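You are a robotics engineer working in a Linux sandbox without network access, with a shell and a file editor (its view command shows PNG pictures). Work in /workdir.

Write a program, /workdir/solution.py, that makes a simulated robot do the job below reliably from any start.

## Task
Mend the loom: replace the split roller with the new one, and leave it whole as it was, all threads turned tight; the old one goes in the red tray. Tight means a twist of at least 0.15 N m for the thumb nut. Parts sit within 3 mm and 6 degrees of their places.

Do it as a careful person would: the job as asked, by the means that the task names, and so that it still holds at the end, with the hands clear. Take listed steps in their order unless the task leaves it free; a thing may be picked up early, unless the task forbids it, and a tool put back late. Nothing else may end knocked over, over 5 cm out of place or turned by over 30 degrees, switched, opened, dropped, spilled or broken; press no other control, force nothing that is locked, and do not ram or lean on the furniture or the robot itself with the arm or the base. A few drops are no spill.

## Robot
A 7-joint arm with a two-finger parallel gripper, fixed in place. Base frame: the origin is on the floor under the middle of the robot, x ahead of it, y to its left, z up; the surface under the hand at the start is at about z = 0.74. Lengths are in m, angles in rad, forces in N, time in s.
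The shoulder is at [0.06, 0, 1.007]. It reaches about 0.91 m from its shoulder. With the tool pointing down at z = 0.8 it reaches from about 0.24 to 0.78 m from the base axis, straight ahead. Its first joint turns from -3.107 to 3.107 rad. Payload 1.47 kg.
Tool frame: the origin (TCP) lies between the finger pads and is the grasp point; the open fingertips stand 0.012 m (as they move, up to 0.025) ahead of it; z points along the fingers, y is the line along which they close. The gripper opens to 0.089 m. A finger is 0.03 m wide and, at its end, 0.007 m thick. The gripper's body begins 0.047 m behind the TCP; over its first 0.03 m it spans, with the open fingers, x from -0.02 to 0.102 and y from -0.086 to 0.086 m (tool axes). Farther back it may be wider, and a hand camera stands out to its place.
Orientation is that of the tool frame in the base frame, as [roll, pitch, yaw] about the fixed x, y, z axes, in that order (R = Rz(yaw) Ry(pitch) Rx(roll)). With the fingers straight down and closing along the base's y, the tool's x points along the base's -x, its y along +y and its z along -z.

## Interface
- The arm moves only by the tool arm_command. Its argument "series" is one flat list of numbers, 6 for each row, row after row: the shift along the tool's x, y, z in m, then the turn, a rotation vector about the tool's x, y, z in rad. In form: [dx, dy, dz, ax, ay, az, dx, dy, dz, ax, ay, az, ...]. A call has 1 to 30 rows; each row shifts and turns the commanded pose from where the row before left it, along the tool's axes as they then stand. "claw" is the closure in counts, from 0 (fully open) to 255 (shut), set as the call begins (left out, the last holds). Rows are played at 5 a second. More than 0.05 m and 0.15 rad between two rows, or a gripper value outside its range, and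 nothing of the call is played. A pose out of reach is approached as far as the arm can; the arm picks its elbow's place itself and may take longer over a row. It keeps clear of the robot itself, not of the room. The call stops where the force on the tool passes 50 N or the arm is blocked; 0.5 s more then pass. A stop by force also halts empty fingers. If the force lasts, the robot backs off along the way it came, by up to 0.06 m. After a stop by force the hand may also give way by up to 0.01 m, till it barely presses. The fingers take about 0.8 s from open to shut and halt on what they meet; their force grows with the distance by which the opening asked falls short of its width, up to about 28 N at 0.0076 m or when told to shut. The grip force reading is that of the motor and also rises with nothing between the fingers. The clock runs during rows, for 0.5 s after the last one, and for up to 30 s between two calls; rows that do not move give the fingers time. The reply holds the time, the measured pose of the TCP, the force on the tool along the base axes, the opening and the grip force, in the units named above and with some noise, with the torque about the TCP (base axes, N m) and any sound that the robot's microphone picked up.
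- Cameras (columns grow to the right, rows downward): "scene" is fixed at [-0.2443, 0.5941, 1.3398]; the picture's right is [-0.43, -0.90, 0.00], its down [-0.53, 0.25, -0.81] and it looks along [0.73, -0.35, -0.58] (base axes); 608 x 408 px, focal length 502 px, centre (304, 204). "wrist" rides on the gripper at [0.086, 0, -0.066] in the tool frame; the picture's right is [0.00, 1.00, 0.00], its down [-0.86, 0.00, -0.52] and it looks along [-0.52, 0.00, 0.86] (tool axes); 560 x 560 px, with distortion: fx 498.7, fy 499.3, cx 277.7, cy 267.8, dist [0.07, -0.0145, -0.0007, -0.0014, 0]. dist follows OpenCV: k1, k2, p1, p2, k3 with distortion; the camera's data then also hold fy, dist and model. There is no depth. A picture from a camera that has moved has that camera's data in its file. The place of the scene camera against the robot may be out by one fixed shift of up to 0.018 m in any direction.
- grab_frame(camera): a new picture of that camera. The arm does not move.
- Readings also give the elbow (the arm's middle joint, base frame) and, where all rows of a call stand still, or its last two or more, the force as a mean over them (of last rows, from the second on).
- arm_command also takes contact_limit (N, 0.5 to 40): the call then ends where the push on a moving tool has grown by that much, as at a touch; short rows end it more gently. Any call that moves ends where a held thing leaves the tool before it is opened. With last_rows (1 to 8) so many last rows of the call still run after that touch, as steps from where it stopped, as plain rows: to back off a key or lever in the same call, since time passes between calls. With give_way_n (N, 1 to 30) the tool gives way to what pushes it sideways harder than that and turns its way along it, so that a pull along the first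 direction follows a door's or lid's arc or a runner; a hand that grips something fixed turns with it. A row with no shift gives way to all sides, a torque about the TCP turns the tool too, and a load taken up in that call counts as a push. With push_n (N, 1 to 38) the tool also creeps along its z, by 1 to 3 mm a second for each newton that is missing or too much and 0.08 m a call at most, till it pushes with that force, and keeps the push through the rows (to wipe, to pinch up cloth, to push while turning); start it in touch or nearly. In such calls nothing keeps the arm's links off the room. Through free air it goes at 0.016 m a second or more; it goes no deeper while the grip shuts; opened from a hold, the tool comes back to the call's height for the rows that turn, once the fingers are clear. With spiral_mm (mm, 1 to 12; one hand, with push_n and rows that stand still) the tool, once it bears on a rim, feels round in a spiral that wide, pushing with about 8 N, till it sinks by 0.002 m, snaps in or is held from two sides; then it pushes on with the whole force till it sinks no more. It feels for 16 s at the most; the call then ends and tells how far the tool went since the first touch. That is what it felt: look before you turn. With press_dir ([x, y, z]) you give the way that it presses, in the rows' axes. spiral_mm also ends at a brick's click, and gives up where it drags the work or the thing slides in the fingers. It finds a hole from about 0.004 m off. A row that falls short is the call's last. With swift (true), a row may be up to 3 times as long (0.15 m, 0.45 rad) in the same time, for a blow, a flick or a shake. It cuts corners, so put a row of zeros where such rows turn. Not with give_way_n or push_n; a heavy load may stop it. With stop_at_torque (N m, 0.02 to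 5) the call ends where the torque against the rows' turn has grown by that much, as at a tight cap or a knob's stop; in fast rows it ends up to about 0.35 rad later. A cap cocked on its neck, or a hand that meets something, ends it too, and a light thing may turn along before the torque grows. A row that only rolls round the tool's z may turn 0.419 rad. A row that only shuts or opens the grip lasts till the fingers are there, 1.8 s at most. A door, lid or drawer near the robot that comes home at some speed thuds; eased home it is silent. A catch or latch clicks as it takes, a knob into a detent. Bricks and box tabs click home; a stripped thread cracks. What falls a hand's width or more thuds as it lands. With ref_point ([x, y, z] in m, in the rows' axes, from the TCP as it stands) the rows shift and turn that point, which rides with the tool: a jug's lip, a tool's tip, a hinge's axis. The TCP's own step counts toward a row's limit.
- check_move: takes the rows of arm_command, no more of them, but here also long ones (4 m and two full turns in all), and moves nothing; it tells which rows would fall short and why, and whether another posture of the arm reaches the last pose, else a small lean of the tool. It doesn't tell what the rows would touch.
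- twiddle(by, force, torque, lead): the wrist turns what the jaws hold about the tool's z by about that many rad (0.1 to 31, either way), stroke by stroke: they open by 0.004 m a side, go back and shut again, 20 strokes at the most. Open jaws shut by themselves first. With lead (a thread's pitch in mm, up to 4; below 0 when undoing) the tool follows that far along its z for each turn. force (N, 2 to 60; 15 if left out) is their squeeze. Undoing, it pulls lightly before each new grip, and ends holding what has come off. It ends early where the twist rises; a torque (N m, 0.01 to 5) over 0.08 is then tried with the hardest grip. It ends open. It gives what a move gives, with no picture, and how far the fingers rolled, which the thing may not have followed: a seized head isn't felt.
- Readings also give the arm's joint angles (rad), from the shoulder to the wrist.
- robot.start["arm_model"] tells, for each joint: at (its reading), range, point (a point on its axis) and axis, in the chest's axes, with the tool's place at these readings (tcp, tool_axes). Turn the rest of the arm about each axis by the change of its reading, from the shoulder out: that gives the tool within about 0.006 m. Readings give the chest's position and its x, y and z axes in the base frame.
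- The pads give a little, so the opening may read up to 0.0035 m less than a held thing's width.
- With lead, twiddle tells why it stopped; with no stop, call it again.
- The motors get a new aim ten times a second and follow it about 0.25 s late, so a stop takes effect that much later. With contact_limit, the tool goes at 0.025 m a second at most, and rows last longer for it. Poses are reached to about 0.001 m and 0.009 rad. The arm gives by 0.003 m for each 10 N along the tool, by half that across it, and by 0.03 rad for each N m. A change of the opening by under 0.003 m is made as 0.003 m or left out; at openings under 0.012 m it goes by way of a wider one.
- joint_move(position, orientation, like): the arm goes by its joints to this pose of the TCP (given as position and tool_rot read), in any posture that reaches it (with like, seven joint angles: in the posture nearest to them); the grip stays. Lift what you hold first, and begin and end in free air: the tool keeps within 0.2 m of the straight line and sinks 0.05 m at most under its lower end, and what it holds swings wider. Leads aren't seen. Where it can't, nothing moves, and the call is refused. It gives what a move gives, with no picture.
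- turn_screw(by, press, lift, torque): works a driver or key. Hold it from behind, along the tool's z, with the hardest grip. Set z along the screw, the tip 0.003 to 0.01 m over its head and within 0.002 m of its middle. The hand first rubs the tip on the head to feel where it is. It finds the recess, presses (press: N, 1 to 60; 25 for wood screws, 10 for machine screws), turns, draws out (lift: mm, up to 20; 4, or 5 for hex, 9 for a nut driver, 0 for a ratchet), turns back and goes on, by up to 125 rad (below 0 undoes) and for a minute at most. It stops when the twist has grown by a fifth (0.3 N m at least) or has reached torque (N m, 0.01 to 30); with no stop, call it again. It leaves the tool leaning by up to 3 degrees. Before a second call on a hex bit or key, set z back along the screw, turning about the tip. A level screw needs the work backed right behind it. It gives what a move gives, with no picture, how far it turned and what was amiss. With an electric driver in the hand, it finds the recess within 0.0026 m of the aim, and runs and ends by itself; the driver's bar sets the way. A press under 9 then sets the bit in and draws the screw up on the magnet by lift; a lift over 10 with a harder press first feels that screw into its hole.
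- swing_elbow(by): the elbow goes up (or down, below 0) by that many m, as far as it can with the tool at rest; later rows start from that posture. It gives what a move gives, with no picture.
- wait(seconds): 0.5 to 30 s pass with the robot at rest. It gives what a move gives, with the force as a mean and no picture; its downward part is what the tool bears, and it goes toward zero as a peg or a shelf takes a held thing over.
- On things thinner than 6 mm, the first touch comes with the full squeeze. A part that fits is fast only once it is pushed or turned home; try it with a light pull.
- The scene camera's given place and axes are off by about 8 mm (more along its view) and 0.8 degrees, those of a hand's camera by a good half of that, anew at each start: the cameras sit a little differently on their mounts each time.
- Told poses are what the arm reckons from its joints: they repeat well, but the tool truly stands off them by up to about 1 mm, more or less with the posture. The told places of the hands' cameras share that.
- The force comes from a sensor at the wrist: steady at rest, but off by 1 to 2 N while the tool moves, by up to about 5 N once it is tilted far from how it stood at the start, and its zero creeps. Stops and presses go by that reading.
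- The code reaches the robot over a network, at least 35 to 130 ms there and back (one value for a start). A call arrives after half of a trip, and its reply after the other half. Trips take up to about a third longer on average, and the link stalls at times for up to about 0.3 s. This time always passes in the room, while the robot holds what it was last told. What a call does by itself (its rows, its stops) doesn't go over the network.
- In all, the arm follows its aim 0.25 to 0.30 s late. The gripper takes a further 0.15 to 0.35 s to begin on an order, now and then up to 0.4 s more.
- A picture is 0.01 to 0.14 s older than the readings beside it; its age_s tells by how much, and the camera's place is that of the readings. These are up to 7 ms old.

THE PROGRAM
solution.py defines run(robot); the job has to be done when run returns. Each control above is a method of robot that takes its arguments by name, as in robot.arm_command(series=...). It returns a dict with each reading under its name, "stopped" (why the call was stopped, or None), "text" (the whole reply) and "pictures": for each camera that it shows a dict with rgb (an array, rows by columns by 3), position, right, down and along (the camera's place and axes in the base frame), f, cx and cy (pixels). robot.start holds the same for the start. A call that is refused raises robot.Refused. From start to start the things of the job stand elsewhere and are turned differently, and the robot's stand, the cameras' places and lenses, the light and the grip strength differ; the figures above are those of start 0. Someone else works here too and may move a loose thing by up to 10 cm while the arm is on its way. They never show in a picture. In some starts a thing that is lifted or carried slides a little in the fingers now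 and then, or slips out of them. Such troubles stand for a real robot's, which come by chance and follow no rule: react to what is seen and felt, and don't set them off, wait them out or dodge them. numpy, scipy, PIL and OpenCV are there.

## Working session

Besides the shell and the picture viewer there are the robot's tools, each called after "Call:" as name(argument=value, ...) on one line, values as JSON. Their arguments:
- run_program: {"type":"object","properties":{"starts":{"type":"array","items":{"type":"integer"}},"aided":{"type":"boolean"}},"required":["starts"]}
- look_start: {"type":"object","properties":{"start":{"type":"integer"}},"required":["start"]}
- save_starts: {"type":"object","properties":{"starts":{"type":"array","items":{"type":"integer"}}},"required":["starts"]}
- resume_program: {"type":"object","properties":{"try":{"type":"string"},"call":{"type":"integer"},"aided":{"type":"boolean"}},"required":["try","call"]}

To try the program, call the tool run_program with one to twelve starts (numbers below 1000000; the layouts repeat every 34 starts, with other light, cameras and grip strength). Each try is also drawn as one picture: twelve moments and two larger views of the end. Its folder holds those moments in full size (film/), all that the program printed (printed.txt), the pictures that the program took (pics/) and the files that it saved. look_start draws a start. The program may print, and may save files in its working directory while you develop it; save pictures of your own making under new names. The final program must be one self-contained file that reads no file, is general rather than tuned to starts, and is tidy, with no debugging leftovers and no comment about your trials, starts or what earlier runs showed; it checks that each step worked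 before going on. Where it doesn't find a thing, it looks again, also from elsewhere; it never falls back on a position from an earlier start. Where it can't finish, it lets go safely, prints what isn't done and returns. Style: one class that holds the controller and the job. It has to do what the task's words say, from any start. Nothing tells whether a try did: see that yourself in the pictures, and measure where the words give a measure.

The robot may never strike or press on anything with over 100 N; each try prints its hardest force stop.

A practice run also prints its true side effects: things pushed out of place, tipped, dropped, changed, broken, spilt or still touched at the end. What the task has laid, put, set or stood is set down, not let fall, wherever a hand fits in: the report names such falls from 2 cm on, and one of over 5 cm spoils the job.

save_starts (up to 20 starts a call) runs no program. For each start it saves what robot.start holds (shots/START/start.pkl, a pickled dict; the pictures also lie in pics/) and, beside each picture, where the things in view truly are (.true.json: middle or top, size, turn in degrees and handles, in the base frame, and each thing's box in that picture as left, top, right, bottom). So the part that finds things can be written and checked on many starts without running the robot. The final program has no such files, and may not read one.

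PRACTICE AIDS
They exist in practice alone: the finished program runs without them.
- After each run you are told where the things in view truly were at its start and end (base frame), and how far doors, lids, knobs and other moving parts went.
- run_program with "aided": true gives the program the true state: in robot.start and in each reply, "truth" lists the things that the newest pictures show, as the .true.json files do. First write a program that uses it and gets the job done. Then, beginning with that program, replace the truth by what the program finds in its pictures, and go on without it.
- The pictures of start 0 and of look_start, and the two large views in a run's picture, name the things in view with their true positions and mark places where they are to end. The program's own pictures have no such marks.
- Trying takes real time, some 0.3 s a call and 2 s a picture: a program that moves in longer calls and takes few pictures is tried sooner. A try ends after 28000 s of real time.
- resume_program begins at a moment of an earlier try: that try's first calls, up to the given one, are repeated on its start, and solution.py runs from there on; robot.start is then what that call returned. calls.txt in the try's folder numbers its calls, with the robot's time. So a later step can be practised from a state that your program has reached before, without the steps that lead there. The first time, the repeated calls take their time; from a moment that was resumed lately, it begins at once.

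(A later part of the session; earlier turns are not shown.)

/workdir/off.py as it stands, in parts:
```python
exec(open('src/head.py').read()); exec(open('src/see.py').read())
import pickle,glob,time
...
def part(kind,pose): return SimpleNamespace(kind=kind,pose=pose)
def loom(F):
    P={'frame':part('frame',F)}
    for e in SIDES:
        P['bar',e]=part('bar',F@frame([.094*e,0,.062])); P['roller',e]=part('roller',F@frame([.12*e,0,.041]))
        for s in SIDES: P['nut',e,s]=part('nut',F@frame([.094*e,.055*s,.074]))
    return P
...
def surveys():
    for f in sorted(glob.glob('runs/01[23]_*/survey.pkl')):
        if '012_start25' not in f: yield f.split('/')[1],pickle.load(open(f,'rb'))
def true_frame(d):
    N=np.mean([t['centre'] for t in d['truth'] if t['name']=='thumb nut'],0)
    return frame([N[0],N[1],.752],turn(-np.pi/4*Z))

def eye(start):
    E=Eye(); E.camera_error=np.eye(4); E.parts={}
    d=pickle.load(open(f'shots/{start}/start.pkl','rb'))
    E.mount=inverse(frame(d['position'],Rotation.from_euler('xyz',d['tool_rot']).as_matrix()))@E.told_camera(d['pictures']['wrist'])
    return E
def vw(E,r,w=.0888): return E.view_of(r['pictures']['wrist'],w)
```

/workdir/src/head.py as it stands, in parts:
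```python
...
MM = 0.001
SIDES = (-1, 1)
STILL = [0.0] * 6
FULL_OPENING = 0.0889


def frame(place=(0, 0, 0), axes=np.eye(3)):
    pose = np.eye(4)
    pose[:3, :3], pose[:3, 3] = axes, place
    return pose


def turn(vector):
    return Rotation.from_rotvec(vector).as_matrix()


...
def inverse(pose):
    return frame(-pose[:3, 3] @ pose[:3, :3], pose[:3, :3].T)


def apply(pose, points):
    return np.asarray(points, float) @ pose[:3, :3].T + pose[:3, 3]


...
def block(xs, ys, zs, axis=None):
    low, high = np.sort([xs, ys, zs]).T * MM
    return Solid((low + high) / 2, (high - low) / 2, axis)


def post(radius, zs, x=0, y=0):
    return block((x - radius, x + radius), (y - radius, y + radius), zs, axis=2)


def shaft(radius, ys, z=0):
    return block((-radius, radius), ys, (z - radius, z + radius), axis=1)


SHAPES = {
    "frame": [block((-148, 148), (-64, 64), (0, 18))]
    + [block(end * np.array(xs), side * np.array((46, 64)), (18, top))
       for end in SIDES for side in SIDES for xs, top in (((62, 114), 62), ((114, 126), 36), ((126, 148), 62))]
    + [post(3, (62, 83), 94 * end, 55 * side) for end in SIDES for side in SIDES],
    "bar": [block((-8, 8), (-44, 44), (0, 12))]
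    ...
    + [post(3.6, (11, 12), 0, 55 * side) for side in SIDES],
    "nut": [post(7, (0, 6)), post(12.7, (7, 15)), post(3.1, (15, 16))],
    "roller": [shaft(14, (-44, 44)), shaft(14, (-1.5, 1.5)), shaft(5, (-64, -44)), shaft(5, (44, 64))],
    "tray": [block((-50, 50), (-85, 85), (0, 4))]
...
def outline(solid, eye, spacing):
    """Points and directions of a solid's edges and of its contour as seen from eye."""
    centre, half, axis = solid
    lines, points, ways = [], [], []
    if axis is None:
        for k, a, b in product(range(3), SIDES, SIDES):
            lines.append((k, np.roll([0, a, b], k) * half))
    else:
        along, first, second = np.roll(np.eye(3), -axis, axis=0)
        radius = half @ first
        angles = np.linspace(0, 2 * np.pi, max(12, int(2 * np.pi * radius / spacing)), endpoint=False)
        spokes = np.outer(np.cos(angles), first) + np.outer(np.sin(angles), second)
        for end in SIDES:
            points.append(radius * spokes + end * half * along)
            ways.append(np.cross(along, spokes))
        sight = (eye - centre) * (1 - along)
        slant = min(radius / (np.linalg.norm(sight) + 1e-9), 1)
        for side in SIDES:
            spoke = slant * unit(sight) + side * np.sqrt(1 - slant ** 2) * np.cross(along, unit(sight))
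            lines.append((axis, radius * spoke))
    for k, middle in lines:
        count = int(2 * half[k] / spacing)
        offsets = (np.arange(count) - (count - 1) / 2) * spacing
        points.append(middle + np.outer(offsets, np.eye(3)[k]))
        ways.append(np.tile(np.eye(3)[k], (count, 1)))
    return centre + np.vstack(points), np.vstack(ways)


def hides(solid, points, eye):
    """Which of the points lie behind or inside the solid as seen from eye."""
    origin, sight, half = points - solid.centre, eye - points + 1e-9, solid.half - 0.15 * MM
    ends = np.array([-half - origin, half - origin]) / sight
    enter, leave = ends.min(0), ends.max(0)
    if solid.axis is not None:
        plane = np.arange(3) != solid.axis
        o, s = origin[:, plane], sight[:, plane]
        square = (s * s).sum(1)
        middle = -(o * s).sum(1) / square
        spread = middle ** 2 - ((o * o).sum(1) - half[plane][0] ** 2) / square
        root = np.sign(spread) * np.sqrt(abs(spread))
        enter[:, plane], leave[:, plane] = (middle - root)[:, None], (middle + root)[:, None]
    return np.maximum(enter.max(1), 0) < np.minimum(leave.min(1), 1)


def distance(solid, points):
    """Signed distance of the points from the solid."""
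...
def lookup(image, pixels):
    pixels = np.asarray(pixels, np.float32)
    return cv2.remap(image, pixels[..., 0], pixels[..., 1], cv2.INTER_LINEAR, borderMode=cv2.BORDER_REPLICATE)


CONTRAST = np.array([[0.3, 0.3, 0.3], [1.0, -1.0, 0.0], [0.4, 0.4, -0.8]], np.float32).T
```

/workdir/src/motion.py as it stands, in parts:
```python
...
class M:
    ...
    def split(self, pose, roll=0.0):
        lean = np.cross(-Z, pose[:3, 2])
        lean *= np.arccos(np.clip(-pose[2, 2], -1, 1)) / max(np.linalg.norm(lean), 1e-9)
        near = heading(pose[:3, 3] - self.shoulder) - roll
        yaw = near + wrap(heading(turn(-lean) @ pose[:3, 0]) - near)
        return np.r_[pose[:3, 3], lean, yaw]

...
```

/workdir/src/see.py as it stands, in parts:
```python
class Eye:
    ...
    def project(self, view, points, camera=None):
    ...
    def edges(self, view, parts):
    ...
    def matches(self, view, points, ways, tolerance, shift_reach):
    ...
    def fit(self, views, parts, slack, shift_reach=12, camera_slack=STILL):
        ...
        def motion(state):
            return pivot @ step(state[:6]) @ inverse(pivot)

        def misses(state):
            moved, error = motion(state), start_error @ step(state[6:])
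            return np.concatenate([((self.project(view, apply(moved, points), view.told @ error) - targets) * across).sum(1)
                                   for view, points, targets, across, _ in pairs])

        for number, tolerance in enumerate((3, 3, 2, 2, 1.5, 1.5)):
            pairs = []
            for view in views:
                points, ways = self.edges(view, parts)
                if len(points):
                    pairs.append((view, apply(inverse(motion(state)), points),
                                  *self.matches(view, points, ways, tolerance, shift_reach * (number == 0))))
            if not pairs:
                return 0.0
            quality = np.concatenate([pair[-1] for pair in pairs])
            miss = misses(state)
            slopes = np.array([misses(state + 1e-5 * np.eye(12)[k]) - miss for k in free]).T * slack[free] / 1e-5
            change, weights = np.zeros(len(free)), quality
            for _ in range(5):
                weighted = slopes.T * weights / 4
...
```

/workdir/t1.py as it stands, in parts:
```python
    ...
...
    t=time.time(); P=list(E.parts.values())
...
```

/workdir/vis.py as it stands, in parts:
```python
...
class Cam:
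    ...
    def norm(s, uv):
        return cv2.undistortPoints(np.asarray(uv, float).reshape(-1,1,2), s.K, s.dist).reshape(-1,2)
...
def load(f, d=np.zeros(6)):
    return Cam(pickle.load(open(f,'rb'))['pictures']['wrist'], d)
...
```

View /workdir/view/a.png

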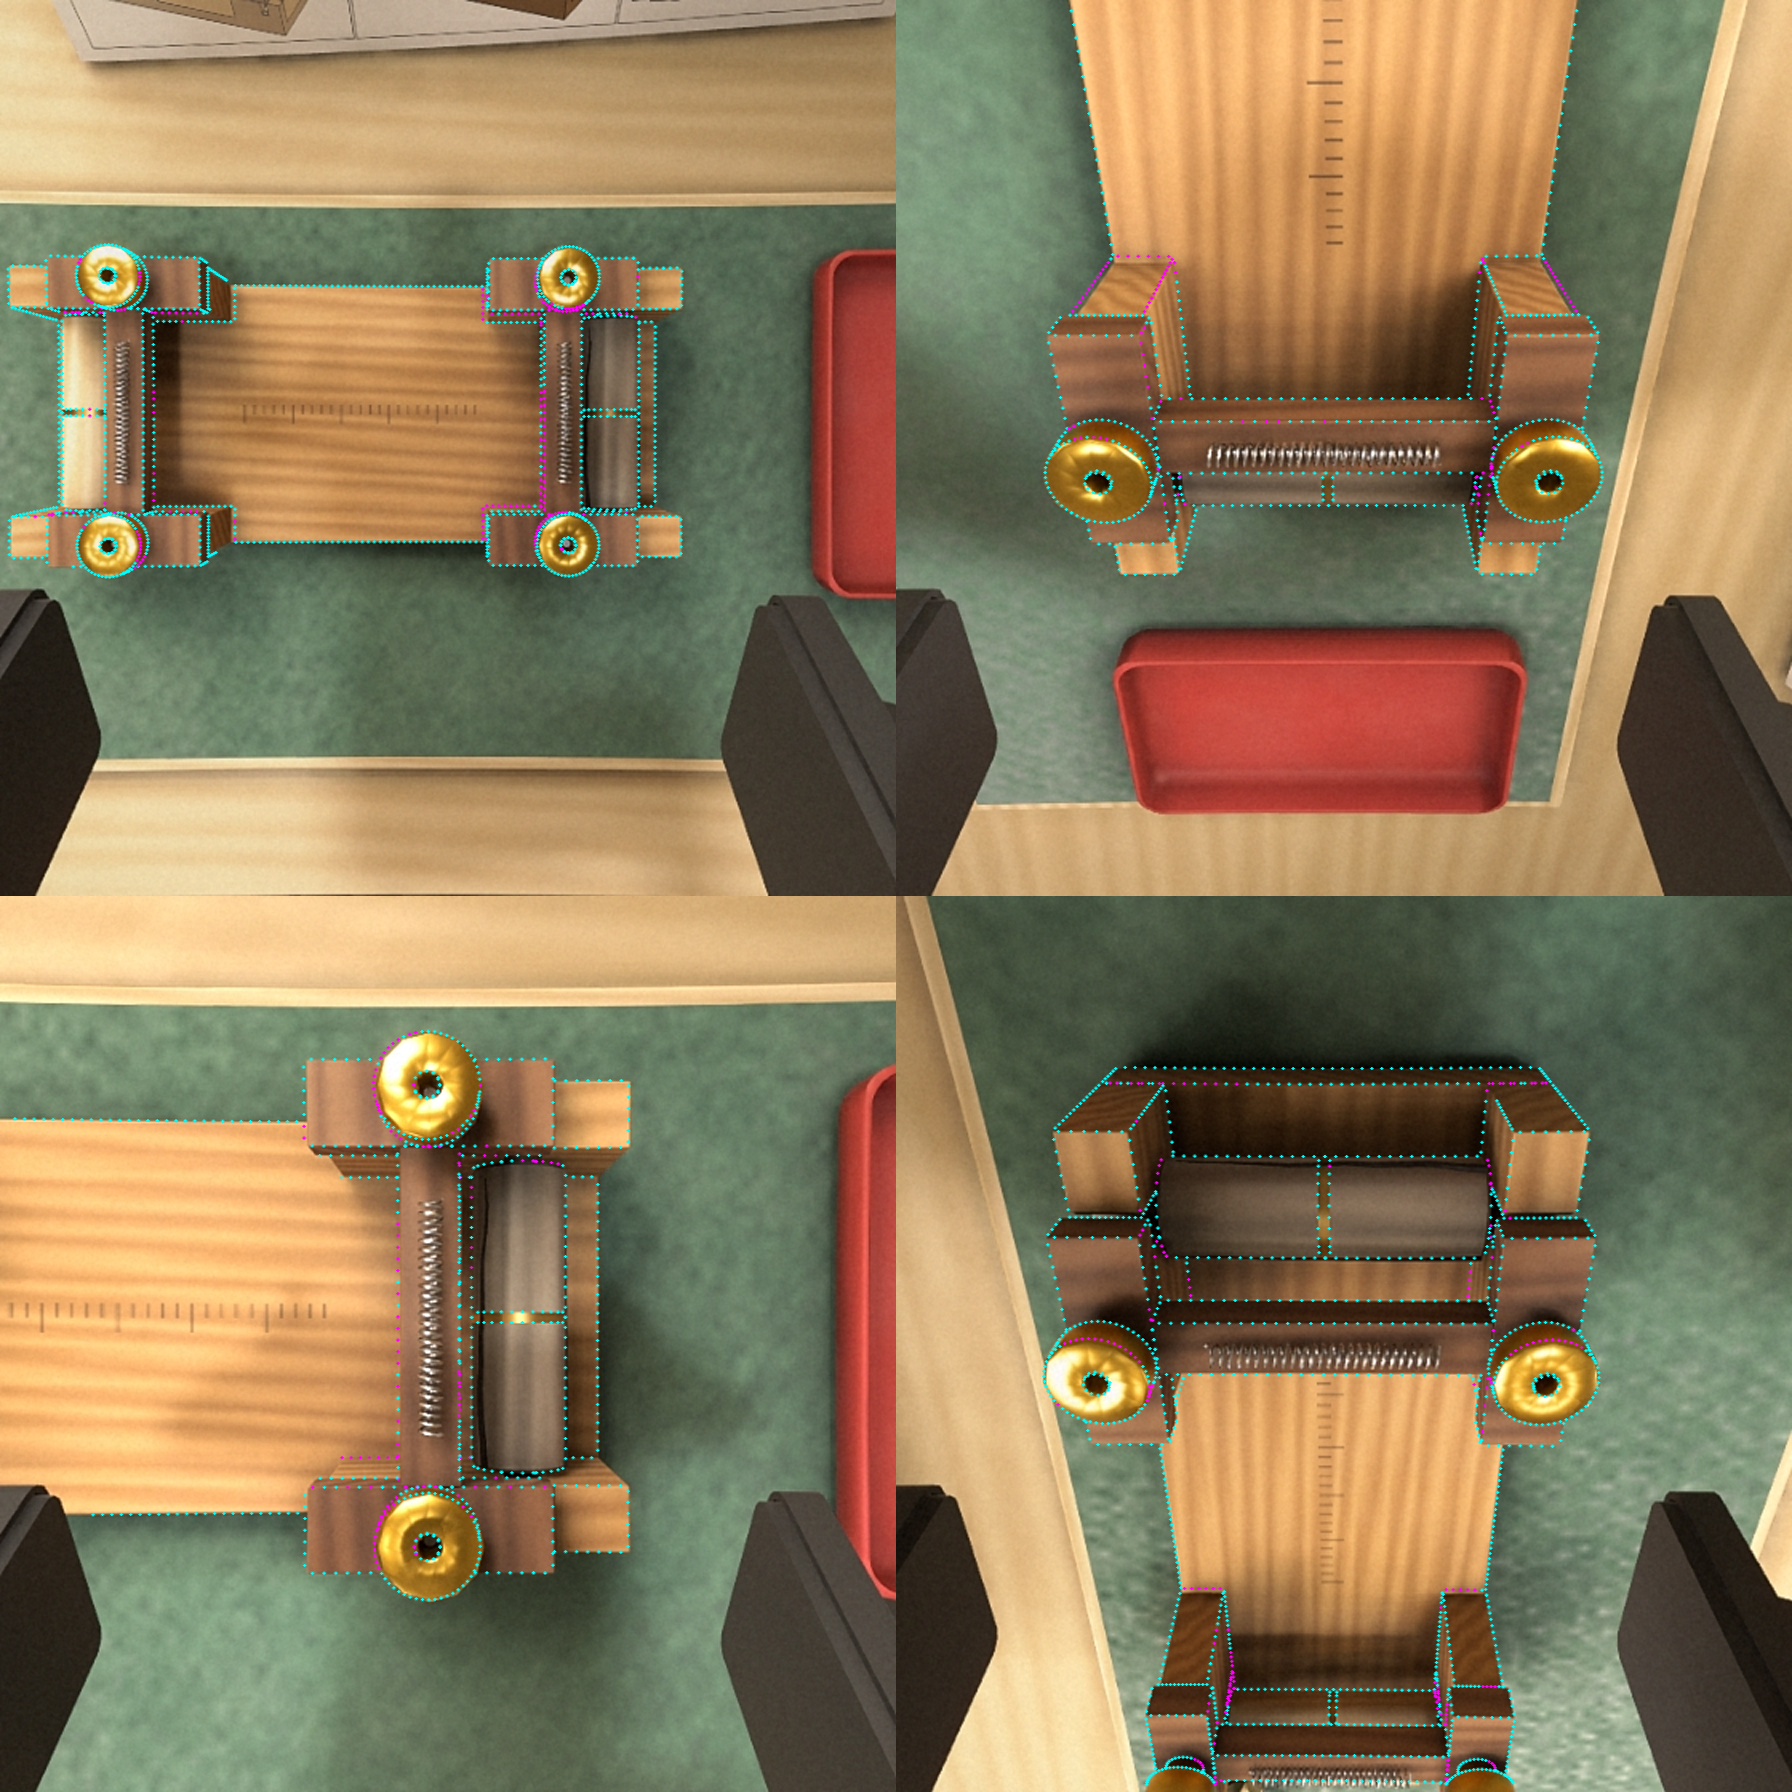

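```bash
cd /workdir && cat > t2.py <<'EOF'
exec(open('off.py').read())
def shapes(p):
    g=SimpleNamespace(**p)
    SHAPES['frame']=[block((-g.L, g.L), (-g.W, g.W), (0, g.deck))]+[block(end * np.array(xs), side * np.array((g.Wi, g.W)), (g.deck, top)) for end in SIDES for side in SIDES for xs, top in (((g.ci, g.s0), 62), ((g.s0, g.s1), 36), ((g.s1, g.L), g.top))]+ [post(3, (62, 83), 94 * end, 55 * side) for end in SIDES for side in SIDES]
    SHAPES['bar']=[block((-g.bw, g.bw), (-g.fi, g.fi), (0, g.bh))]+[block((-g.fl, g.fl), (g.fi * side, g.fo * side), (0, g.fh)) for side in SIDES]+[post(g.hole, (g.fh-1, g.fh), 0, 55 * side) for side in SIDES]
    SHAPES['nut']=[post(7, (0, 6)), post(g.nr, (g.n0, g.n1)), post(g.hr, (g.n1, g.n2))]
    SHAPES['roller']=[shaft(g.rr, (-g.rl, g.rl)), shaft(g.rr, (-g.ring, g.ring)), shaft(5, (-64, -g.rl)), shaft(5, (g.rl, 64))]
p=dict(L=148,W=64,deck=18,Wi=46,ci=64,s0=114,s1=126,top=62,bw=8,fi=44,bh=12,fl=32,fo=66,fh=12,hole=3.6,nr=12.7,n0=7,n1=15,hr=3.1,n2=16,rr=14,rl=44,ring=1.3)
shapes(p)
D=[]
for name,d in list(surveys())[1:9]:
    E=eye(int(name.split('start')[1])%34); E.parts=loom(true_frame(d))
    V=[vw(E,d[n]) for n in 's0 s1 s2 c0 c1 c2 c3'.split()]
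    E.fit(V,list(E.parts.values()),[.02,.02,.01,0,0,.05],shift_reach=22,camera_slack=[.005]*3+[.01]*3)
    for v in V[3:]:
        F=Eye(); F.__dict__.update(E.__dict__); F.parts=loom(E.parts['frame'].pose.copy()); D.append((F,v))
def score(kind):
    o=[]
    for F,v in D:
        P=[q for q in F.parts.values() if q.kind==kind]
        a,w=F.edges(v,P); o.append(F.matches(v,a,w,0.8,0)[2])
    return np.concatenate(o).mean()
kinds=dict(zip(p,['frame']*8+['bar']*7+['nut']*5+['roller']*3))
for it in range(2):
    for F,v in D: F.fit([v],list(F.parts.values()),[.005,.005,.005,.005,.005,.02],shift_reach=0)
    for k in p:
        x0=p[k]; xs=x0+np.array([-2,-1.5,-1,-.5,0,.5,1,1.5,2])*(1 if it==0 else .4)*(.4 if k in('ring','hr') else 1); sc=[]
        if k=='hole': continue
        for x in xs: p[k]=x; shapes(p); sc.append(score(kinds[k]))
        p[k]=float(xs[np.argmax(sc)]); shapes(p); print(k,round(p[k],2),np.round(np.array(sc)*1000).astype(int),flush=True)
print(p)
EOF
time python t2.py | tail -23
```

```text
L 148.0 [523 558 603 646 663 640 593 548 514]
W 63.8 [447 521 605 664 663 595 506 428 376]
deck 18.0 [618 636 651 660 664 663 656 643 628]
Wi 46.2 [547 568 599 634 664 673 654 621 586]
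ci 64.0 [644 655 666 672 673 668 659 650 641]
s0 114.7 [671 671 672 672 673 673 673 669 669]
s1 125.5 [668 668 670 672 673 673 670 666 662]
top 62.0 [655 662 667 672 673 672 668 663 655]
bw 7.8 [471 515 562 591 581 534 482 437 409]
fi 44.2 [487 503 529 562 591 597 575 540 509]
bh 11.5 [534 553 571 588 597 596 586 568 551]
fl 31.8 [529 555 587 602 597 575 549 527 512]
fo 66.0 [504 524 556 589 602 582 547 516 498]
fh 11.8 [567 585 598 604 602 590 573 554 533]
nr 12.5 [373 451 535 595 587 508 405 310 250]
n0 6.8 [570 587 598 600 595 584 571 558 545]
n1 15.2 [492 520 549 578 600 611 608 594 545]
hr 2.82 [578 593 605 611 611 604 593 579 560]
n2 15.5 [591 591 606 610 611 609 602 594 587]
rr 13.7 [381 414 446 486 525 535 515 478 427]
rl 43.1 [516 542 553 553 535 513 495 485 483]
ring 1.5 [513 529 543 553 553 551 544 531 516]
{'L': 148.0, 'W': 63.8, 'deck': 18.0, 'Wi': 46.2, 'ci': 64.0, 's0': 114.7, 's1': 125.5, 'top': 62.0, 'bw': 7.8, 'fi': 44.2, 'bh': 11.5, 'fl': 31.8, 'fo': 66.0, 'fh': 11.8, 'hole': 3.6, 'nr': 12.5, 'n0': 6.8, 'n1': 15.2, 'hr': 2.82, 'n2': 15.5, 'rr': 13.7, 'rl': 43.1, 'ring': 1.5}
real	2m22.122s
user	2m23.160s
sys	0m0.351s
```

```bash
cd /workdir && python - <<'EOF'
s=open('src/head.py').read()
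s=s.replace("(((62, 114), 62), ((114, 126), 36), ((126, 148), 62))","(((64, 114.5), 62), ((114.5, 125.5), 36), ((125.5, 148), 62))")
s=s.replace("post(12.7, (7, 15)), post(3.1, (15, 16))","post(12.7, (6.5, 15.5)), post(3, (15, 16))")
s=s.replace("shaft(14, (-44, 44)), shaft(14, (-1.5, 1.5)), shaft(5, (-64, -44)), shaft(5, (44, 64))","shaft(14, (-43.5, 43.5)), shaft(14, (-1.7, 1.7)), shaft(5, (-64, -43.5)), shaft(5, (43.5, 64))")
s=s.replace("    centre, half, axis = solid\n","    centre, half, axis = solid.centre, solid.half - BEVEL, solid.axis\n")
s=s.replace("solid.half - 0.15 * MM","solid.half - 1.7 * BEVEL").replace("FULL_OPENING = 0.0889\n","FULL_OPENING = 0.0889\nBEVEL = 0.2 * MM\n")
open('src/head.py','w').write(s)
s=open('src/see.py').read()
s=s.replace("enumerate((3, 3, 2, 2, 1.5, 1.5))","enumerate((4, 3, 3, 2, 2, 1.5, 1.5, 1.2))").replace("shift_reach * (number == 0)","shift_reach * (number < 2)")
open('src/see.py','w').write(s)
EOF
cat > t3.py <<'EOF'
exec(open('off.py').read())
out={}
for name,d in surveys():
    E=eye(int(name.split('start')[1])%34); T=true_frame(d); E.parts=loom(T.copy())
    V={n:vw(E,d[n]) for n in 's0 s1 s2 c0 c1 c2 c3'.split()}
    P=list(E.parts.values())
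    s=E.fit(list(V.values()),P,[.02,.02,.01,0,0,.05],shift_reach=22,camera_slack=[.005]*3+[.01]*3)
    F=P[0].pose; out[name]=(F,E.camera_error)
    o=[]
    for n,v in V.items():
        keep=[p.pose for p in P]; E.fit([v],P,[.005,.005,.005,0,0,.02],shift_reach=0); D=inverse(keep[0])@P[0].pose
        o.append(np.linalg.norm(D[:3,3])*1000)
        for p,k in zip(P,keep): p.pose=k
    def col(n,pts):
        c=np.log(lookup(V[n].rgb,E.project(V[n],apply(F,np.array(pts)*MM))[None])[0]+8)
        return np.round(np.median(np.c_[c[:,0]-c[:,1],c[:,1]-c[:,2],c.mean(1)],0),2).tolist()
    g=lambda us,vs,z:[(u,v,z) for u in us for v in vs]
    print(name[4:],round(s,2),round(max(o),1),'felt',col('s1',g(range(-100,100,9),(-100,-120,95),0)),'deck',col('s1',g(range(-50,50,9),(-30,30),18)),'bar',col('s1',g((70,118,-70,-118),(50,60,-50,-60),74)),'nut',col('s1',g((86,102,-86,-102),(51,59,-51,-59),90)),'new',col('s2',g((-125,-120,-115),range(-38,38,8),54)),'old',col('s0',g((125,120,115),range(-38,38,8),54)),'tray',col('s0',g(range(250,310,10),range(-60,60,10),4)))
pickle.dump(out,open('cal.pkl','wb'))
EOF
python t3.py
```

```text
start11 0.7 0.3 felt [-0.20999999344348907, 0.20999999344348907, 4.559999942779541] deck [0.3100000023841858, 0.47999998927116394, 4.75] bar [0.2800000011920929, 0.28999999165534973, 4.800000190734863] nut [0.14000000059604645, 0.7300000190734863, 5.059999942779541] new [0.11999999731779099, 0.25999999046325684, 5.349999904632568] old [0.10000000149011612, 0.15000000596046448, 4.869999885559082] tray [0.8299999833106995, 0.14000000059604645, 4.420000076293945]
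start18 0.67 0.7 felt [-0.17000000178813934, 0.2199999988079071, 4.639999866485596] deck [0.3199999928474426, 0.46000000834465027, 4.96999979019165] bar [0.3199999928474426, 0.3100000023841858, 4.789999961853027] nut [0.23000000417232513, 0.9200000166893005, 4.980000019073486] new [0.10000000149011612, 0.27000001072883606, 5.400000095367432] old [0.12999999523162842, 0.17000000178813934, 4.980000019073486] tray [0.8600000143051147, 0.12999999523162842, 4.579999923706055]
start29 0.68 1.0 felt [-0.1599999964237213, 0.27000001072883606, 4.599999904632568] deck [0.33000001311302185, 0.5099999904632568, 4.960000038146973] bar [0.36000001430511475, 0.3799999952316284, 4.730000019073486] nut [0.2800000011920929, 1.0800000429153442, 4.769999980926514] new [0.1599999964237213, 0.33000001311302185, 5.28000020980835] old [0.1599999964237213, 0.23000000417232513, 4.579999923706055] tray [0.8899999856948853, 0.20000000298023224, 4.309999942779541]
start30 0.65 0.4 felt [-0.15000000596046448, 0.2199999988079071, 4.619999885559082] deck [0.3199999928474426, 0.46000000834465027, 5.03000020980835] bar [0.3700000047683716, 0.36000001430511475, 4.889999866485596] nut [0.23999999463558197, 0.9100000262260437, 5.03000020980835] new [0.11999999731779099, 0.25999999046325684, 5.380000114440918] old [0.17000000178813934, 0.17000000178813934, 4.989999771118164] tray [0.8700000047683716, 0.14000000059604645, 4.849999904632568]
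start8 0.63 0.6 felt [-0.2199999988079071, 0.17000000178813934, 4.570000171661377] deck [0.2800000011920929, 0.4099999964237213, 4.860000133514404] bar [0.28999999165534973, 0.25, 4.820000171661377] nut [0.20999999344348907, 0.8899999856948853, 5.039999961853027] new [0.10000000149011612, 0.23999999463558197, 5.420000076293945] old [0.07999999821186066, 0.10999999940395355, 4.889999866485596] tray [0.8199999928474426, 0.07999999821186066, 4.260000228881836]
start1 0.71 0.6 felt [-0.2199999988079071, 0.1599999964237213, 4.630000114440918] deck [0.28999999165534973, 0.4000000059604645, 4.840000152587891] bar [0.2800000011920929, 0.23999999463558197, 4.860000133514404] nut [0.1899999976158142, 0.8700000047683716, 5.070000171661377] new [0.09000000357627869, 0.23000000417232513, 5.429999828338623] old [0.09000000357627869, 0.10999999940395355, 4.900000095367432] tray [0.8600000143051147, 0.09000000357627869, 4.340000152587891]
start10 0.69 0.6 felt [-0.14000000059604645, 0.23999999463558197, 4.510000228881836] deck [0.36000001430511475, 0.5199999809265137, 4.769999980926514] bar [0.3499999940395355, 0.33000001311302185, 4.789999961853027] nut [0.20999999344348907, 0.7900000214576721, 5.059999942779541] new [0.15000000596046448, 0.28999999165534973, 5.320000171661377] old [0.17000000178813934, 0.20000000298023224, 4.869999885559082] tray [0.9399999976158142, 0.1899999976158142, 4.329999923706055]
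start17 0.66 0.4 felt [-0.1899999976158142, 0.1899999976158142, 4.789999961853027] deck [0.30000001192092896, 0.44999998807907104, 5.130000114440918] bar [0.30000001192092896, 0.2800000011920929, 4.980000019073486] nut [0.1599999964237213, 0.8500000238418579, 5.150000095367432] new [0.10000000149011612, 0.25, 5.420000076293945] old [0.11999999731779099, 0.14000000059604645, 4.940000057220459] tray [0.8500000238418579, 0.10999999940395355, 4.690000057220459]
start22 0.66 1.1 felt [-0.15000000596046448, 0.18000000715255737, 4.730000019073486] deck [0.3400000035762787, 0.4300000071525574, 5.03000020980835] bar [0.33000001311302185, 0.23999999463558197, 4.940000057220459] nut [0.14000000059604645, 0.9200000166893005, 5.159999847412109] new [0.019999999552965164, 0.2199999988079071, 5.489999771118164] old [0.14000000059604645, 0.11999999731779099, 4.980000019073486] tray [0.8799999952316284, 0.09000000357627869, 4.590000152587891]
start25 0.66 1.0 felt [-0.15000000596046448, 0.2199999988079071, 5.059999942779541] deck [0.17000000178813934, 0.41999998688697815, 5.320000171661377] bar [0.3400000035762787, 0.3700000047683716, 5.050000190734863] nut [0.20000000298023224, 0.8999999761581421, 5.090000152587891] new [0.019999999552965164, 0.18000000715255737, 5.489999771118164] old [0.15000000596046448, 0.20000000298023224, 5.110000133514404] tray [0.8700000047683716, 0.15000000596046448, 4.639999866485596]
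start26 0.68 0.8 felt [-0.18000000715255737, 0.1899999976158142, 4.900000095367432] deck [0.25999999046325684, 0.38999998569488525, 5.230000019073486] bar [0.3100000023841858, 0.2800000011920929, 5.050000190734863] nut [0.20999999344348907, 0.8999999761581421, 5.079999923706055] new [0.11999999731779099, 0.25999999046325684, 5.369999885559082] old [0.11999999731779099, 0.14000000059604645, 4.940000057220459] tray [0.8700000047683716, 0.07999999821186066, 4.46999979019165]
start59 0.67 0.5 felt [-0.17000000178813934, 0.2199999988079071, 4.699999809265137] deck [0.3199999928474426, 0.4699999988079071, 4.980000019073486] bar [0.3199999928474426, 0.30000001192092896, 4.869999885559082] nut [0.18000000715255737, 0.7799999713897705, 5.110000133514404] new [0.15000000596046448, 0.27000001072883606, 5.340000152587891] old [0.14000000059604645, 0.1599999964237213, 4.809999942779541] tray [0.8999999761581421, 0.14000000059604645, 4.539999961853027]
start7 0.68 0.3 felt [-0.1899999976158142, 0.20000000298023224, 4.840000152587891] deck [0.3100000023841858, 0.4699999988079071, 5.019999980926514] bar [0.2800000011920929, 0.2800000011920929, 5.070000171661377] nut [0.05999999865889549, 0.5899999737739563, 5.340000152587891] new [0.0, 0.1899999976158142, 5.510000228881836] old [0.10999999940395355, 0.15000000596046448, 5.059999942779541] tray [0.8500000238418579, 0.14000000059604645, 4.559999942779541]
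```

```bash
cd /workdir && cat >> src/head.py <<'EOF'

Look = namedtuple("Look", "level red yellow")
LOOKS = {
    "bar": Look(11 * MM, (0.18, 0.6), (0.05, 0.6)),
    "nut": Look(11 * MM, (-0.05, 0.7), (0.55, 3)),
    "roller": Look(0, (-0.05, 0.33), (-0.05, 0.6)),
    "tray": Look(21 * MM, (0.55, 3), (-0.3, 0.5)),
}
EOF
cat >> src/see.py <<'EOF'

    def on_level(self, view, pixels, height):
        lens, camera = view.lens, self.camera(view)
        matrix = np.array([[lens["f"], 0, lens["cx"]], [0, lens["fy"], lens["cy"]], [0, 0, 1]])
        flat = cv2.undistortPoints(np.reshape(pixels, (-1, 1, 2)).astype(float), matrix, np.array(lens["dist"]))[:, 0]
        rays = np.c_[flat, np.ones(len(flat))] @ camera[:3, :3].T
        return camera[:3, 3] + rays * (height - camera[2, 3]) / rays[:, 2:]

    def coloured(self, rgb, kind):
        logs, look = np.log(rgb + 8), LOOKS[kind]
        red, yellow = logs[..., 0] - logs[..., 1], logs[..., 1] - logs[..., 2]
        return (look.red[0] < red) & (red < look.red[1]) & (look.yellow[0] < yellow) & (yellow < look.yellow[1])

    def guesses(self, view, kind, height, count=6):
        """Level poses, best first, at which the outline of a part at that height fits the picture."""
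        level, cell, size = LOOKS[kind].level, 1.5 * MM, 190
        middle = self.on_level(view, [view.lens["cx"], view.lens["cy"]], height + level)[0]
        axis = np.arange(-size, size + 1) * cell
        grid = np.stack([*np.meshgrid(axis, axis), np.zeros((len(axis),) * 2)], -1)
        pixels = self.project(view, middle + grid)
        inside = np.all((pixels > 2) & (pixels < np.array(view.rgb.shape[1::-1]) - 3), axis=-1)
        plan = lookup(view.rgb, pixels)
        down, right = np.gradient(plan @ CONTRAST, axis=(0, 1))
        field = ((right + 1j * down) ** 2).sum(-1) / (plan.mean(-1) + 40) ** 2
        field *= inside / (abs(field) + 0.04 ** 2)
        layers = [cv2.GaussianBlur(part.astype(np.float32), (0, 0), 0.8) for part in (field.real, field.imag)]
        colour = (self.coloured(plan, kind) & inside).astype(np.float32)
        extent = int(max(np.linalg.norm(abs(s.centre[:2]) + s.half[:2]) for s in SHAPES[kind]) / cell) + 3
        patch = grid[size - extent:size + extent + 1, size - extent:size + extent + 1] + level * Z
        yaws = [0.0] if kind == "nut" else np.radians(np.arange(0, 180, 3))
        scores = []
        for yaw in yaws:
            gap = np.min([distance(s._replace(half=s.half + (s.axis != 1) * MM * Z * 3), patch @ turn(yaw * Z)) for s in SHAPES[kind]], axis=0) / cell
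            down, right = np.gradient(gap)
            rim = np.exp(-gap ** 2) * (right + 1j * down) ** 2
            rim /= abs(rim).sum()
            edge = cv2.filter2D(layers[0], -1, rim.real) + cv2.filter2D(layers[1], -1, rim.imag)
            scores.append(edge * cv2.filter2D(colour, -1, (gap < 0) / (gap < 0).sum()))
        best, which, poses = np.max(scores, 0), np.argmax(scores, 0), []
        for _ in range(count):
            spot = np.unravel_index(np.argmax(best), best.shape)
            poses.append((best[spot], frame(middle + grid[spot] - level * Z, turn(yaws[which[spot]] * Z))))
            best[np.linalg.norm(grid - grid[spot], axis=-1) < 0.015] = -1
        return poses
EOF
cat > t4.py <<'EOF'
exec(open('off.py').read())
cal=pickle.load(open('cal.pkl','rb'))
def ring(E,v,pose):
    pts=np.array([[(x,y,np.sqrt(196-x*x)) for x in range(-10,11,2)] for y in (-6,0,6)])*MM
    b=lookup(v.rgb,E.project(v,apply(pose,pts)))[...,2]+8
    return np.median(np.log(np.minimum(b[0],b[2])/b[1]))
for name,d in surveys():
    E=eye(int(name.split('start')[1])%34); F,E.camera_error=cal[name]; E.parts=loom(F)
    rl=np.array(min([t for t in d['truth'] if t['name']=='roller'],key=lambda t:t['centre'][2])['centre'])
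    res=[]; t=time.time()
    for n in ('s0','s1','s2'):
        v=vw(E,d[n])
        for sc,pose in E.guesses(v,'roller',.766):
            l=apply(inverse(F),pose[:3,3])
            if abs(l[0])<.16 and abs(l[1])<.075: continue
            p=part('roller',pose); s=E.fit([v],[p],[.005,.005,.005,.03,0,.05],shift_reach=4)
            res.append((round(float(sc),2),round(float(s),2),round(float(ring(E,v,p.pose)),2),n,int(np.linalg.norm((p.pose[:3,3]-rl)[:2])*1000)))
    res.sort(key=lambda r:-r[0])
    print(name[4:],round(time.time()-t,1),[r for r in res if r[4]<8],'|',[r for r in res if r[4]>=8][:3],max(r[2] for r in res if r[4]>=8))
    v=vw(E,d['s1']); print('    bar',[(round(float(s),2),np.round(apply(inverse(F),p[:3,3])[:2]*1000).tolist()) for s,p in E.guesses(v,'bar',.814,3)],'tray',[(round(float(s),2),np.round(apply(inverse(F),p[:3,3])[:2]*1000).tolist()) for s,p in E.guesses(vw(E,d['s0']),'tray',.752,2)])
EOF
python t4.py
```

```text
start11 4.3 [(0.63, 0.88, 0.96, 's2', 0)] | [(0.46, 0.38, -0.01, 's2', 167), (0.45, 0.38, -0.0, 's1', 218), (0.45, 0.39, -0.0, 's2', 179)] -0.0
    bar [(0.38, [-93.0, 1.0]), (0.37, [94.0, -0.0]), (0.21, [19.0, 30.0])] tray [(0.62, [281.0, -6.0]), (0.34, [281.0, 17.0])]
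start18 4.0 [(0.61, 0.71, 0.55, 's2', 0)] | [(0.33, 0.22, -0.02, 's2', 206), (0.33, 0.32, -0.02, 's2', 22), (0.32, 0.36, -0.01, 's2', 20)] -0.0
    bar [(0.4, [-94.0, 0.0]), (0.38, [95.0, 0.0]), (0.24, [-78.0, -1.0])] tray [(0.65, [281.0, -5.0]), (0.36, [281.0, -22.0])]
start29 4.1 [(0.5, 0.71, 1.11, 's2', 0)] | [(0.39, 0.35, -0.01, 's0', 411), (0.39, 0.34, -0.01, 's1', 429), (0.37, 0.3, -0.01, 's0', 424)] -0.01
    bar [(0.39, [-94.0, 0.0]), (0.35, [93.0, 0.0]), (0.23, [19.0, 28.0])] tray [(0.71, [280.0, -6.0]), (0.42, [280.0, -23.0])]
start30 4.3 [(0.67, 0.82, 0.5, 's2', 0), (0.63, 0.74, 0.11, 's1', 1)] | [(0.34, 0.47, -0.09, 's2', 10), (0.32, 0.25, -0.11, 's2', 17), (0.29, 0.21, -0.01, 's0', 285)] -0.0
    bar [(0.4, [94.0, 0.0]), (0.37, [-93.0, 1.0]), (0.22, [19.0, 12.0])] tray [(0.7, [280.0, -6.0]), (0.44, [280.0, -23.0])]Traceback (most recent call last):
  File "/workdir/t4.py", line 19, in <module>
    print(name[4:],round(time.time()-t,1),[r for r in res if r[4]<8],'|',[r for r in res if r[4]>=8][:3],max(r[2] for r in res if r[4]>=8))
                                                                                                         ~~~^^^^^^^^^^^^^^^^^^^^^^^^^^^^^^
ValueError: max() iterable argument is empty
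```

```bash
cd /workdir && python - <<'EOF'
s=open('src/see.py').read()
s=s.replace('''        for _ in range(count):
            spot''','''        for part in self.parts.values():
            local = apply(inverse(part.pose), middle + grid)
            for solid in SHAPES[part.kind]:
                best[distance(solid, local) < 0] = -1
        for _ in range(count):
            spot''')
open('src/see.py','w').write(s)
s=open('t4.py').read()
s=s.replace("            if abs(l[0])<.16 and abs(l[1])<.075: continue\n","").replace("    v=vw(E,d['s1']); print","    E.parts={}; v=vw(E,d['s1']); print")
open('t4.py','w').write(s)
EOF
python t4.py
```

```text
start11 6.8 [(0.63, 0.88, 0.96, 's2', 0)] | [(0.46, 0.38, -0.01, 's2', 167), (0.45, 0.38, -0.0, 's1', 218), (0.45, 0.39, -0.0, 's2', 179)] -0.0
    bar [(0.38, [-93.0, 1.0]), (0.37, [94.0, -0.0]), (0.21, [19.0, 30.0])] tray [(0.62, [281.0, -6.0]), (0.34, [281.0, 17.0])]
start18 6.4 [(0.61, 0.71, 0.55, 's2', 0)] | [(0.33, 0.22, -0.02, 's2', 206), (0.33, 0.32, -0.02, 's2', 22), (0.32, 0.36, -0.01, 's2', 20)] 0.0
    bar [(0.4, [-94.0, 0.0]), (0.38, [95.0, 0.0]), (0.24, [-78.0, -1.0])] tray [(0.65, [281.0, -5.0]), (0.36, [281.0, -22.0])]
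start29 5.8 [(0.5, 0.71, 1.11, 's2', 0)] | [(0.39, 0.35, -0.01, 's0', 411), (0.39, 0.34, -0.01, 's1', 429), (0.37, 0.3, -0.01, 's0', 424)] 0.0
    bar [(0.39, [-94.0, 0.0]), (0.35, [93.0, 0.0]), (0.23, [19.0, 28.0])] tray [(0.71, [280.0, -6.0]), (0.42, [280.0, -23.0])]
start30 6.0 [(0.67, 0.82, 0.5, 's2', 0), (0.63, 0.74, 0.11, 's1', 1), (0.29, 0.57, -0.1, 's1', 6)] | [(0.34, 0.47, -0.09, 's2', 10), (0.32, 0.25, -0.11, 's2', 17), (0.31, 0.39, -0.02, 's1', 23)] 0.0
    bar [(0.4, [94.0, 0.0]), (0.37, [-93.0, 1.0]), (0.22, [19.0, 12.0])] tray [(0.7, [280.0, -6.0]), (0.44, [280.0, -23.0])]
start8 6.0 [(0.51, 0.52, 0.49, 's2', 1)] | [(0.32, 0.19, -0.01, 's1', 371), (0.31, 0.2, -0.01, 's1', 384), (0.29, 0.37, -0.02, 's1', 449)] -0.01
    bar [(0.38, [-94.0, 0.0]), (0.36, [94.0, 0.0]), (0.26, [-79.0, 1.0])] tray [(0.74, [280.0, -5.0]), (0.38, [280.0, 18.0])]
start1 5.9 [(0.65, 0.9, 0.94, 's2', 0)] | [(0.34, 0.37, -0.01, 's2', 20), (0.33, 0.33, 0.01, 's1', 364), (0.31, 0.3, 0.0, 's0', 605)] 0.01
    bar [(0.39, [-94.0, 0.0]), (0.38, [93.0, 0.0]), (0.24, [18.0, 29.0])] tray [(0.64, [281.0, -6.0]), (0.34, [280.0, -22.0])]
start10 5.5 [(0.6, 0.84, 0.61, 's2', 0)] | [(0.38, 0.46, -0.05, 's2', 20), (0.37, 0.01, -0.01, 's2', 261), (0.36, 0.27, -0.01, 's0', 301)] -0.0
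    bar [(0.41, [-93.0, -0.0]), (0.4, [94.0, -0.0]), (0.22, [-110.0, -0.0])] tray [(0.7, [280.0, -4.0]), (0.39, [280.0, 17.0])]
start17 5.7 [(0.6, 0.77, 0.6, 's2', 0)] | [(0.36, 0.3, -0.02, 's2', 19), (0.33, 0.43, -0.0, 's2', 19), (0.32, 0.22, -0.02, 's1', 243)] -0.0
    bar [(0.38, [-94.0, -0.0]), (0.36, [95.0, -0.0]), (0.23, [18.0, 30.0])] tray [(0.72, [281.0, -6.0]), (0.38, [281.0, -23.0])]
start22 7.0 [(0.53, 0.76, 0.49, 's2', 1)] | [(0.36, 0.32, -0.01, 's0', 451), (0.35, 0.26, -0.01, 's1', 465), (0.34, 0.22, -0.01, 's0', 464)] 0.02
    bar [(0.39, [-94.0, 0.0]), (0.37, [93.0, 0.0]), (0.25, [18.0, 31.0])] tray [(0.75, [281.0, -5.0]), (0.41, [281.0, -22.0])]
start25 6.6 [(0.36, 0.47, 0.04, 's1', 6), (0.28, 0.28, 0.01, 's2', 7)] | [(0.35, 0.25, 0.46, 's2', 18), (0.34, 0.15, -0.01, 's1', 30), (0.33, 0.24, -0.05, 's1', 270)] 0.46
    bar [(0.39, [-92.0, 0.0]), (0.39, [94.0, 0.0]), (0.2, [19.0, 5.0])] tray [(0.72, [279.0, -5.0]), (0.41, [279.0, -22.0])]
start26 6.2 [(0.58, 0.79, 1.07, 's2', 0)] | [(0.4, 0.45, -0.01, 's2', 10), (0.36, 0.43, -0.23, 's2', 45), (0.32, 0.21, -0.01, 's0', 502)] -0.0
    bar [(0.38, [-94.0, -0.0]), (0.35, [93.0, 0.0]), (0.23, [20.0, 29.0])] tray [(0.68, [281.0, -6.0]), (0.38, [281.0, 17.0])]
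start59 6.4 [(0.6, 0.67, 0.49, 's1', 2), (0.59, 0.66, 0.79, 's2', 5)] | [(0.41, 0.33, -0.02, 's2', 23), (0.39, 0.3, -0.0, 's1', 23), (0.38, 0.35, -0.02, 's1', 18)] 0.1
    bar [(0.38, [-93.0, -0.0]), (0.35, [93.0, -0.0]), (0.24, [18.0, 31.0])] tray [(0.7, [281.0, -5.0]), (0.4, [281.0, -22.0])]
start7 6.1 [(0.68, 0.86, 0.25, 's2', 1)] | [(0.39, 0.26, -0.01, 's1', 285), (0.36, 0.16, -0.02, 's1', 155), (0.35, 0.28, -0.01, 's1', 307)] 0.18
    bar [(0.39, [-93.0, -0.0]), (0.37, [94.0, -0.0]), (0.21, [39.0, 19.0])] tray [(0.65, [281.0, -6.0]), (0.37, [281.0, 17.0])]
```

```bash
cd /workdir && grep -n "stopped\|mean force" runs/011_start0/printed.txt | head -8 | cut -c1-260; python - <<'EOF'
import pickle,numpy as np
exec(open('src/motion.py').read())
for s in (0,5,29):
    d=pickle.load(open(f'shots/{s}/start.pkl','rb')); m=M(SimpleNamespace(start=d))
    print(m.shoulder,m.arm_length,m.hand_length,m.hand_offset,list(d.keys()))
print(d['arm_model']['range'])
EOF
sed -n 1,80p ex8.py
```

```text
[ 6.0000e-02 -1.0000e-04  1.0069e+00] 0.6488686047351202 0.24673585000000003 0.07593818223422062 ['stopped', 'text', 'time_s', 'position', 'tool_rot', 'wrist_force', 'ft_torque', 'grip_width', 'grasp_force', 'joint angles', 'elbow', 'chest position', 'chest axes', 'pictures', 'arm_model']
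[0.0601 0.     1.007 ] 0.6487664765522736 0.24673843 0.07607617560487841 ['stopped', 'text', 'time_s', 'position', 'tool_rot', 'wrist_force', 'ft_torque', 'grip_width', 'grasp_force', 'joint angles', 'elbow', 'chest position', 'chest axes', 'pictures', 'arm_model']
[ 5.9800e-02 -1.0000e-04  1.0071e+00] 0.6488315174610162 0.24688227000000001 0.07601458261990197 ['stopped', 'text', 'time_s', 'position', 'tool_rot', 'wrist_force', 'ft_torque', 'grip_width', 'grasp_force', 'joint angles', 'elbow', 'chest position', 'chest axes', 'pictures', 'arm_model']
[[-3.05433, 3.05433], [-2.02458, 2.05949], [-3.05433, 3.05433], [-0.05236, 3.15905], [-3.05433, 3.05433], [-1.65806, 3.10669], [-3.05433, 3.05433]]
def run(robot):
    b = Base(robot)
    print(b.r['time_s'], b.r['grip_width'])
    c = np.array([0.4488, 0.3772, 0]); a = np.radians(-45)
    U = np.array([np.cos(a), np.sin(a), 0]); V = np.array([-np.sin(a), np.cos(a), 0])
    W = lambda u, v, z: c + u*U + v*V + z*Z
    def probe(P, n, step):
        for k in range(n):
            b.play([[0,0,0,0,0,step]]); T=[b.r['ft_torque'][2]]; w=[b.r['grip_width']]
            for i in range(4):
                b.r=robot.wait(seconds=0.5); T.append(b.r['ft_torque'][2]); w.append(b.r['grip_width'])
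            r=b.snap(); t=b.truth('thumb nut',P,r); l=b.truth('spring bar',P,r)
            print(k,'tool',round(np.degrees(b.r['tool_rot'][2]),1),'nut',t['yaw'],'bar',l['yaw'],l['centre'],T,min(w),max(w),[x for x in b.r['text'].split('\n') if 'sound' in x])
            if abs(np.median(T))>0.45: break
    P=b.mp
    b.claw(0); probe(P, 22, 0.05)
    b.claw(0.04); b.move(b.p+0.05*Z); 
    P=W(-0.094,-0.055,0.8585); R=down(np.radians(45))
    b.move(P+0.05*Z,R); b.move(P); b.exact(P,R); b.claw(0); probe(P,6,0.04); probe(P,22,-0.05)
```

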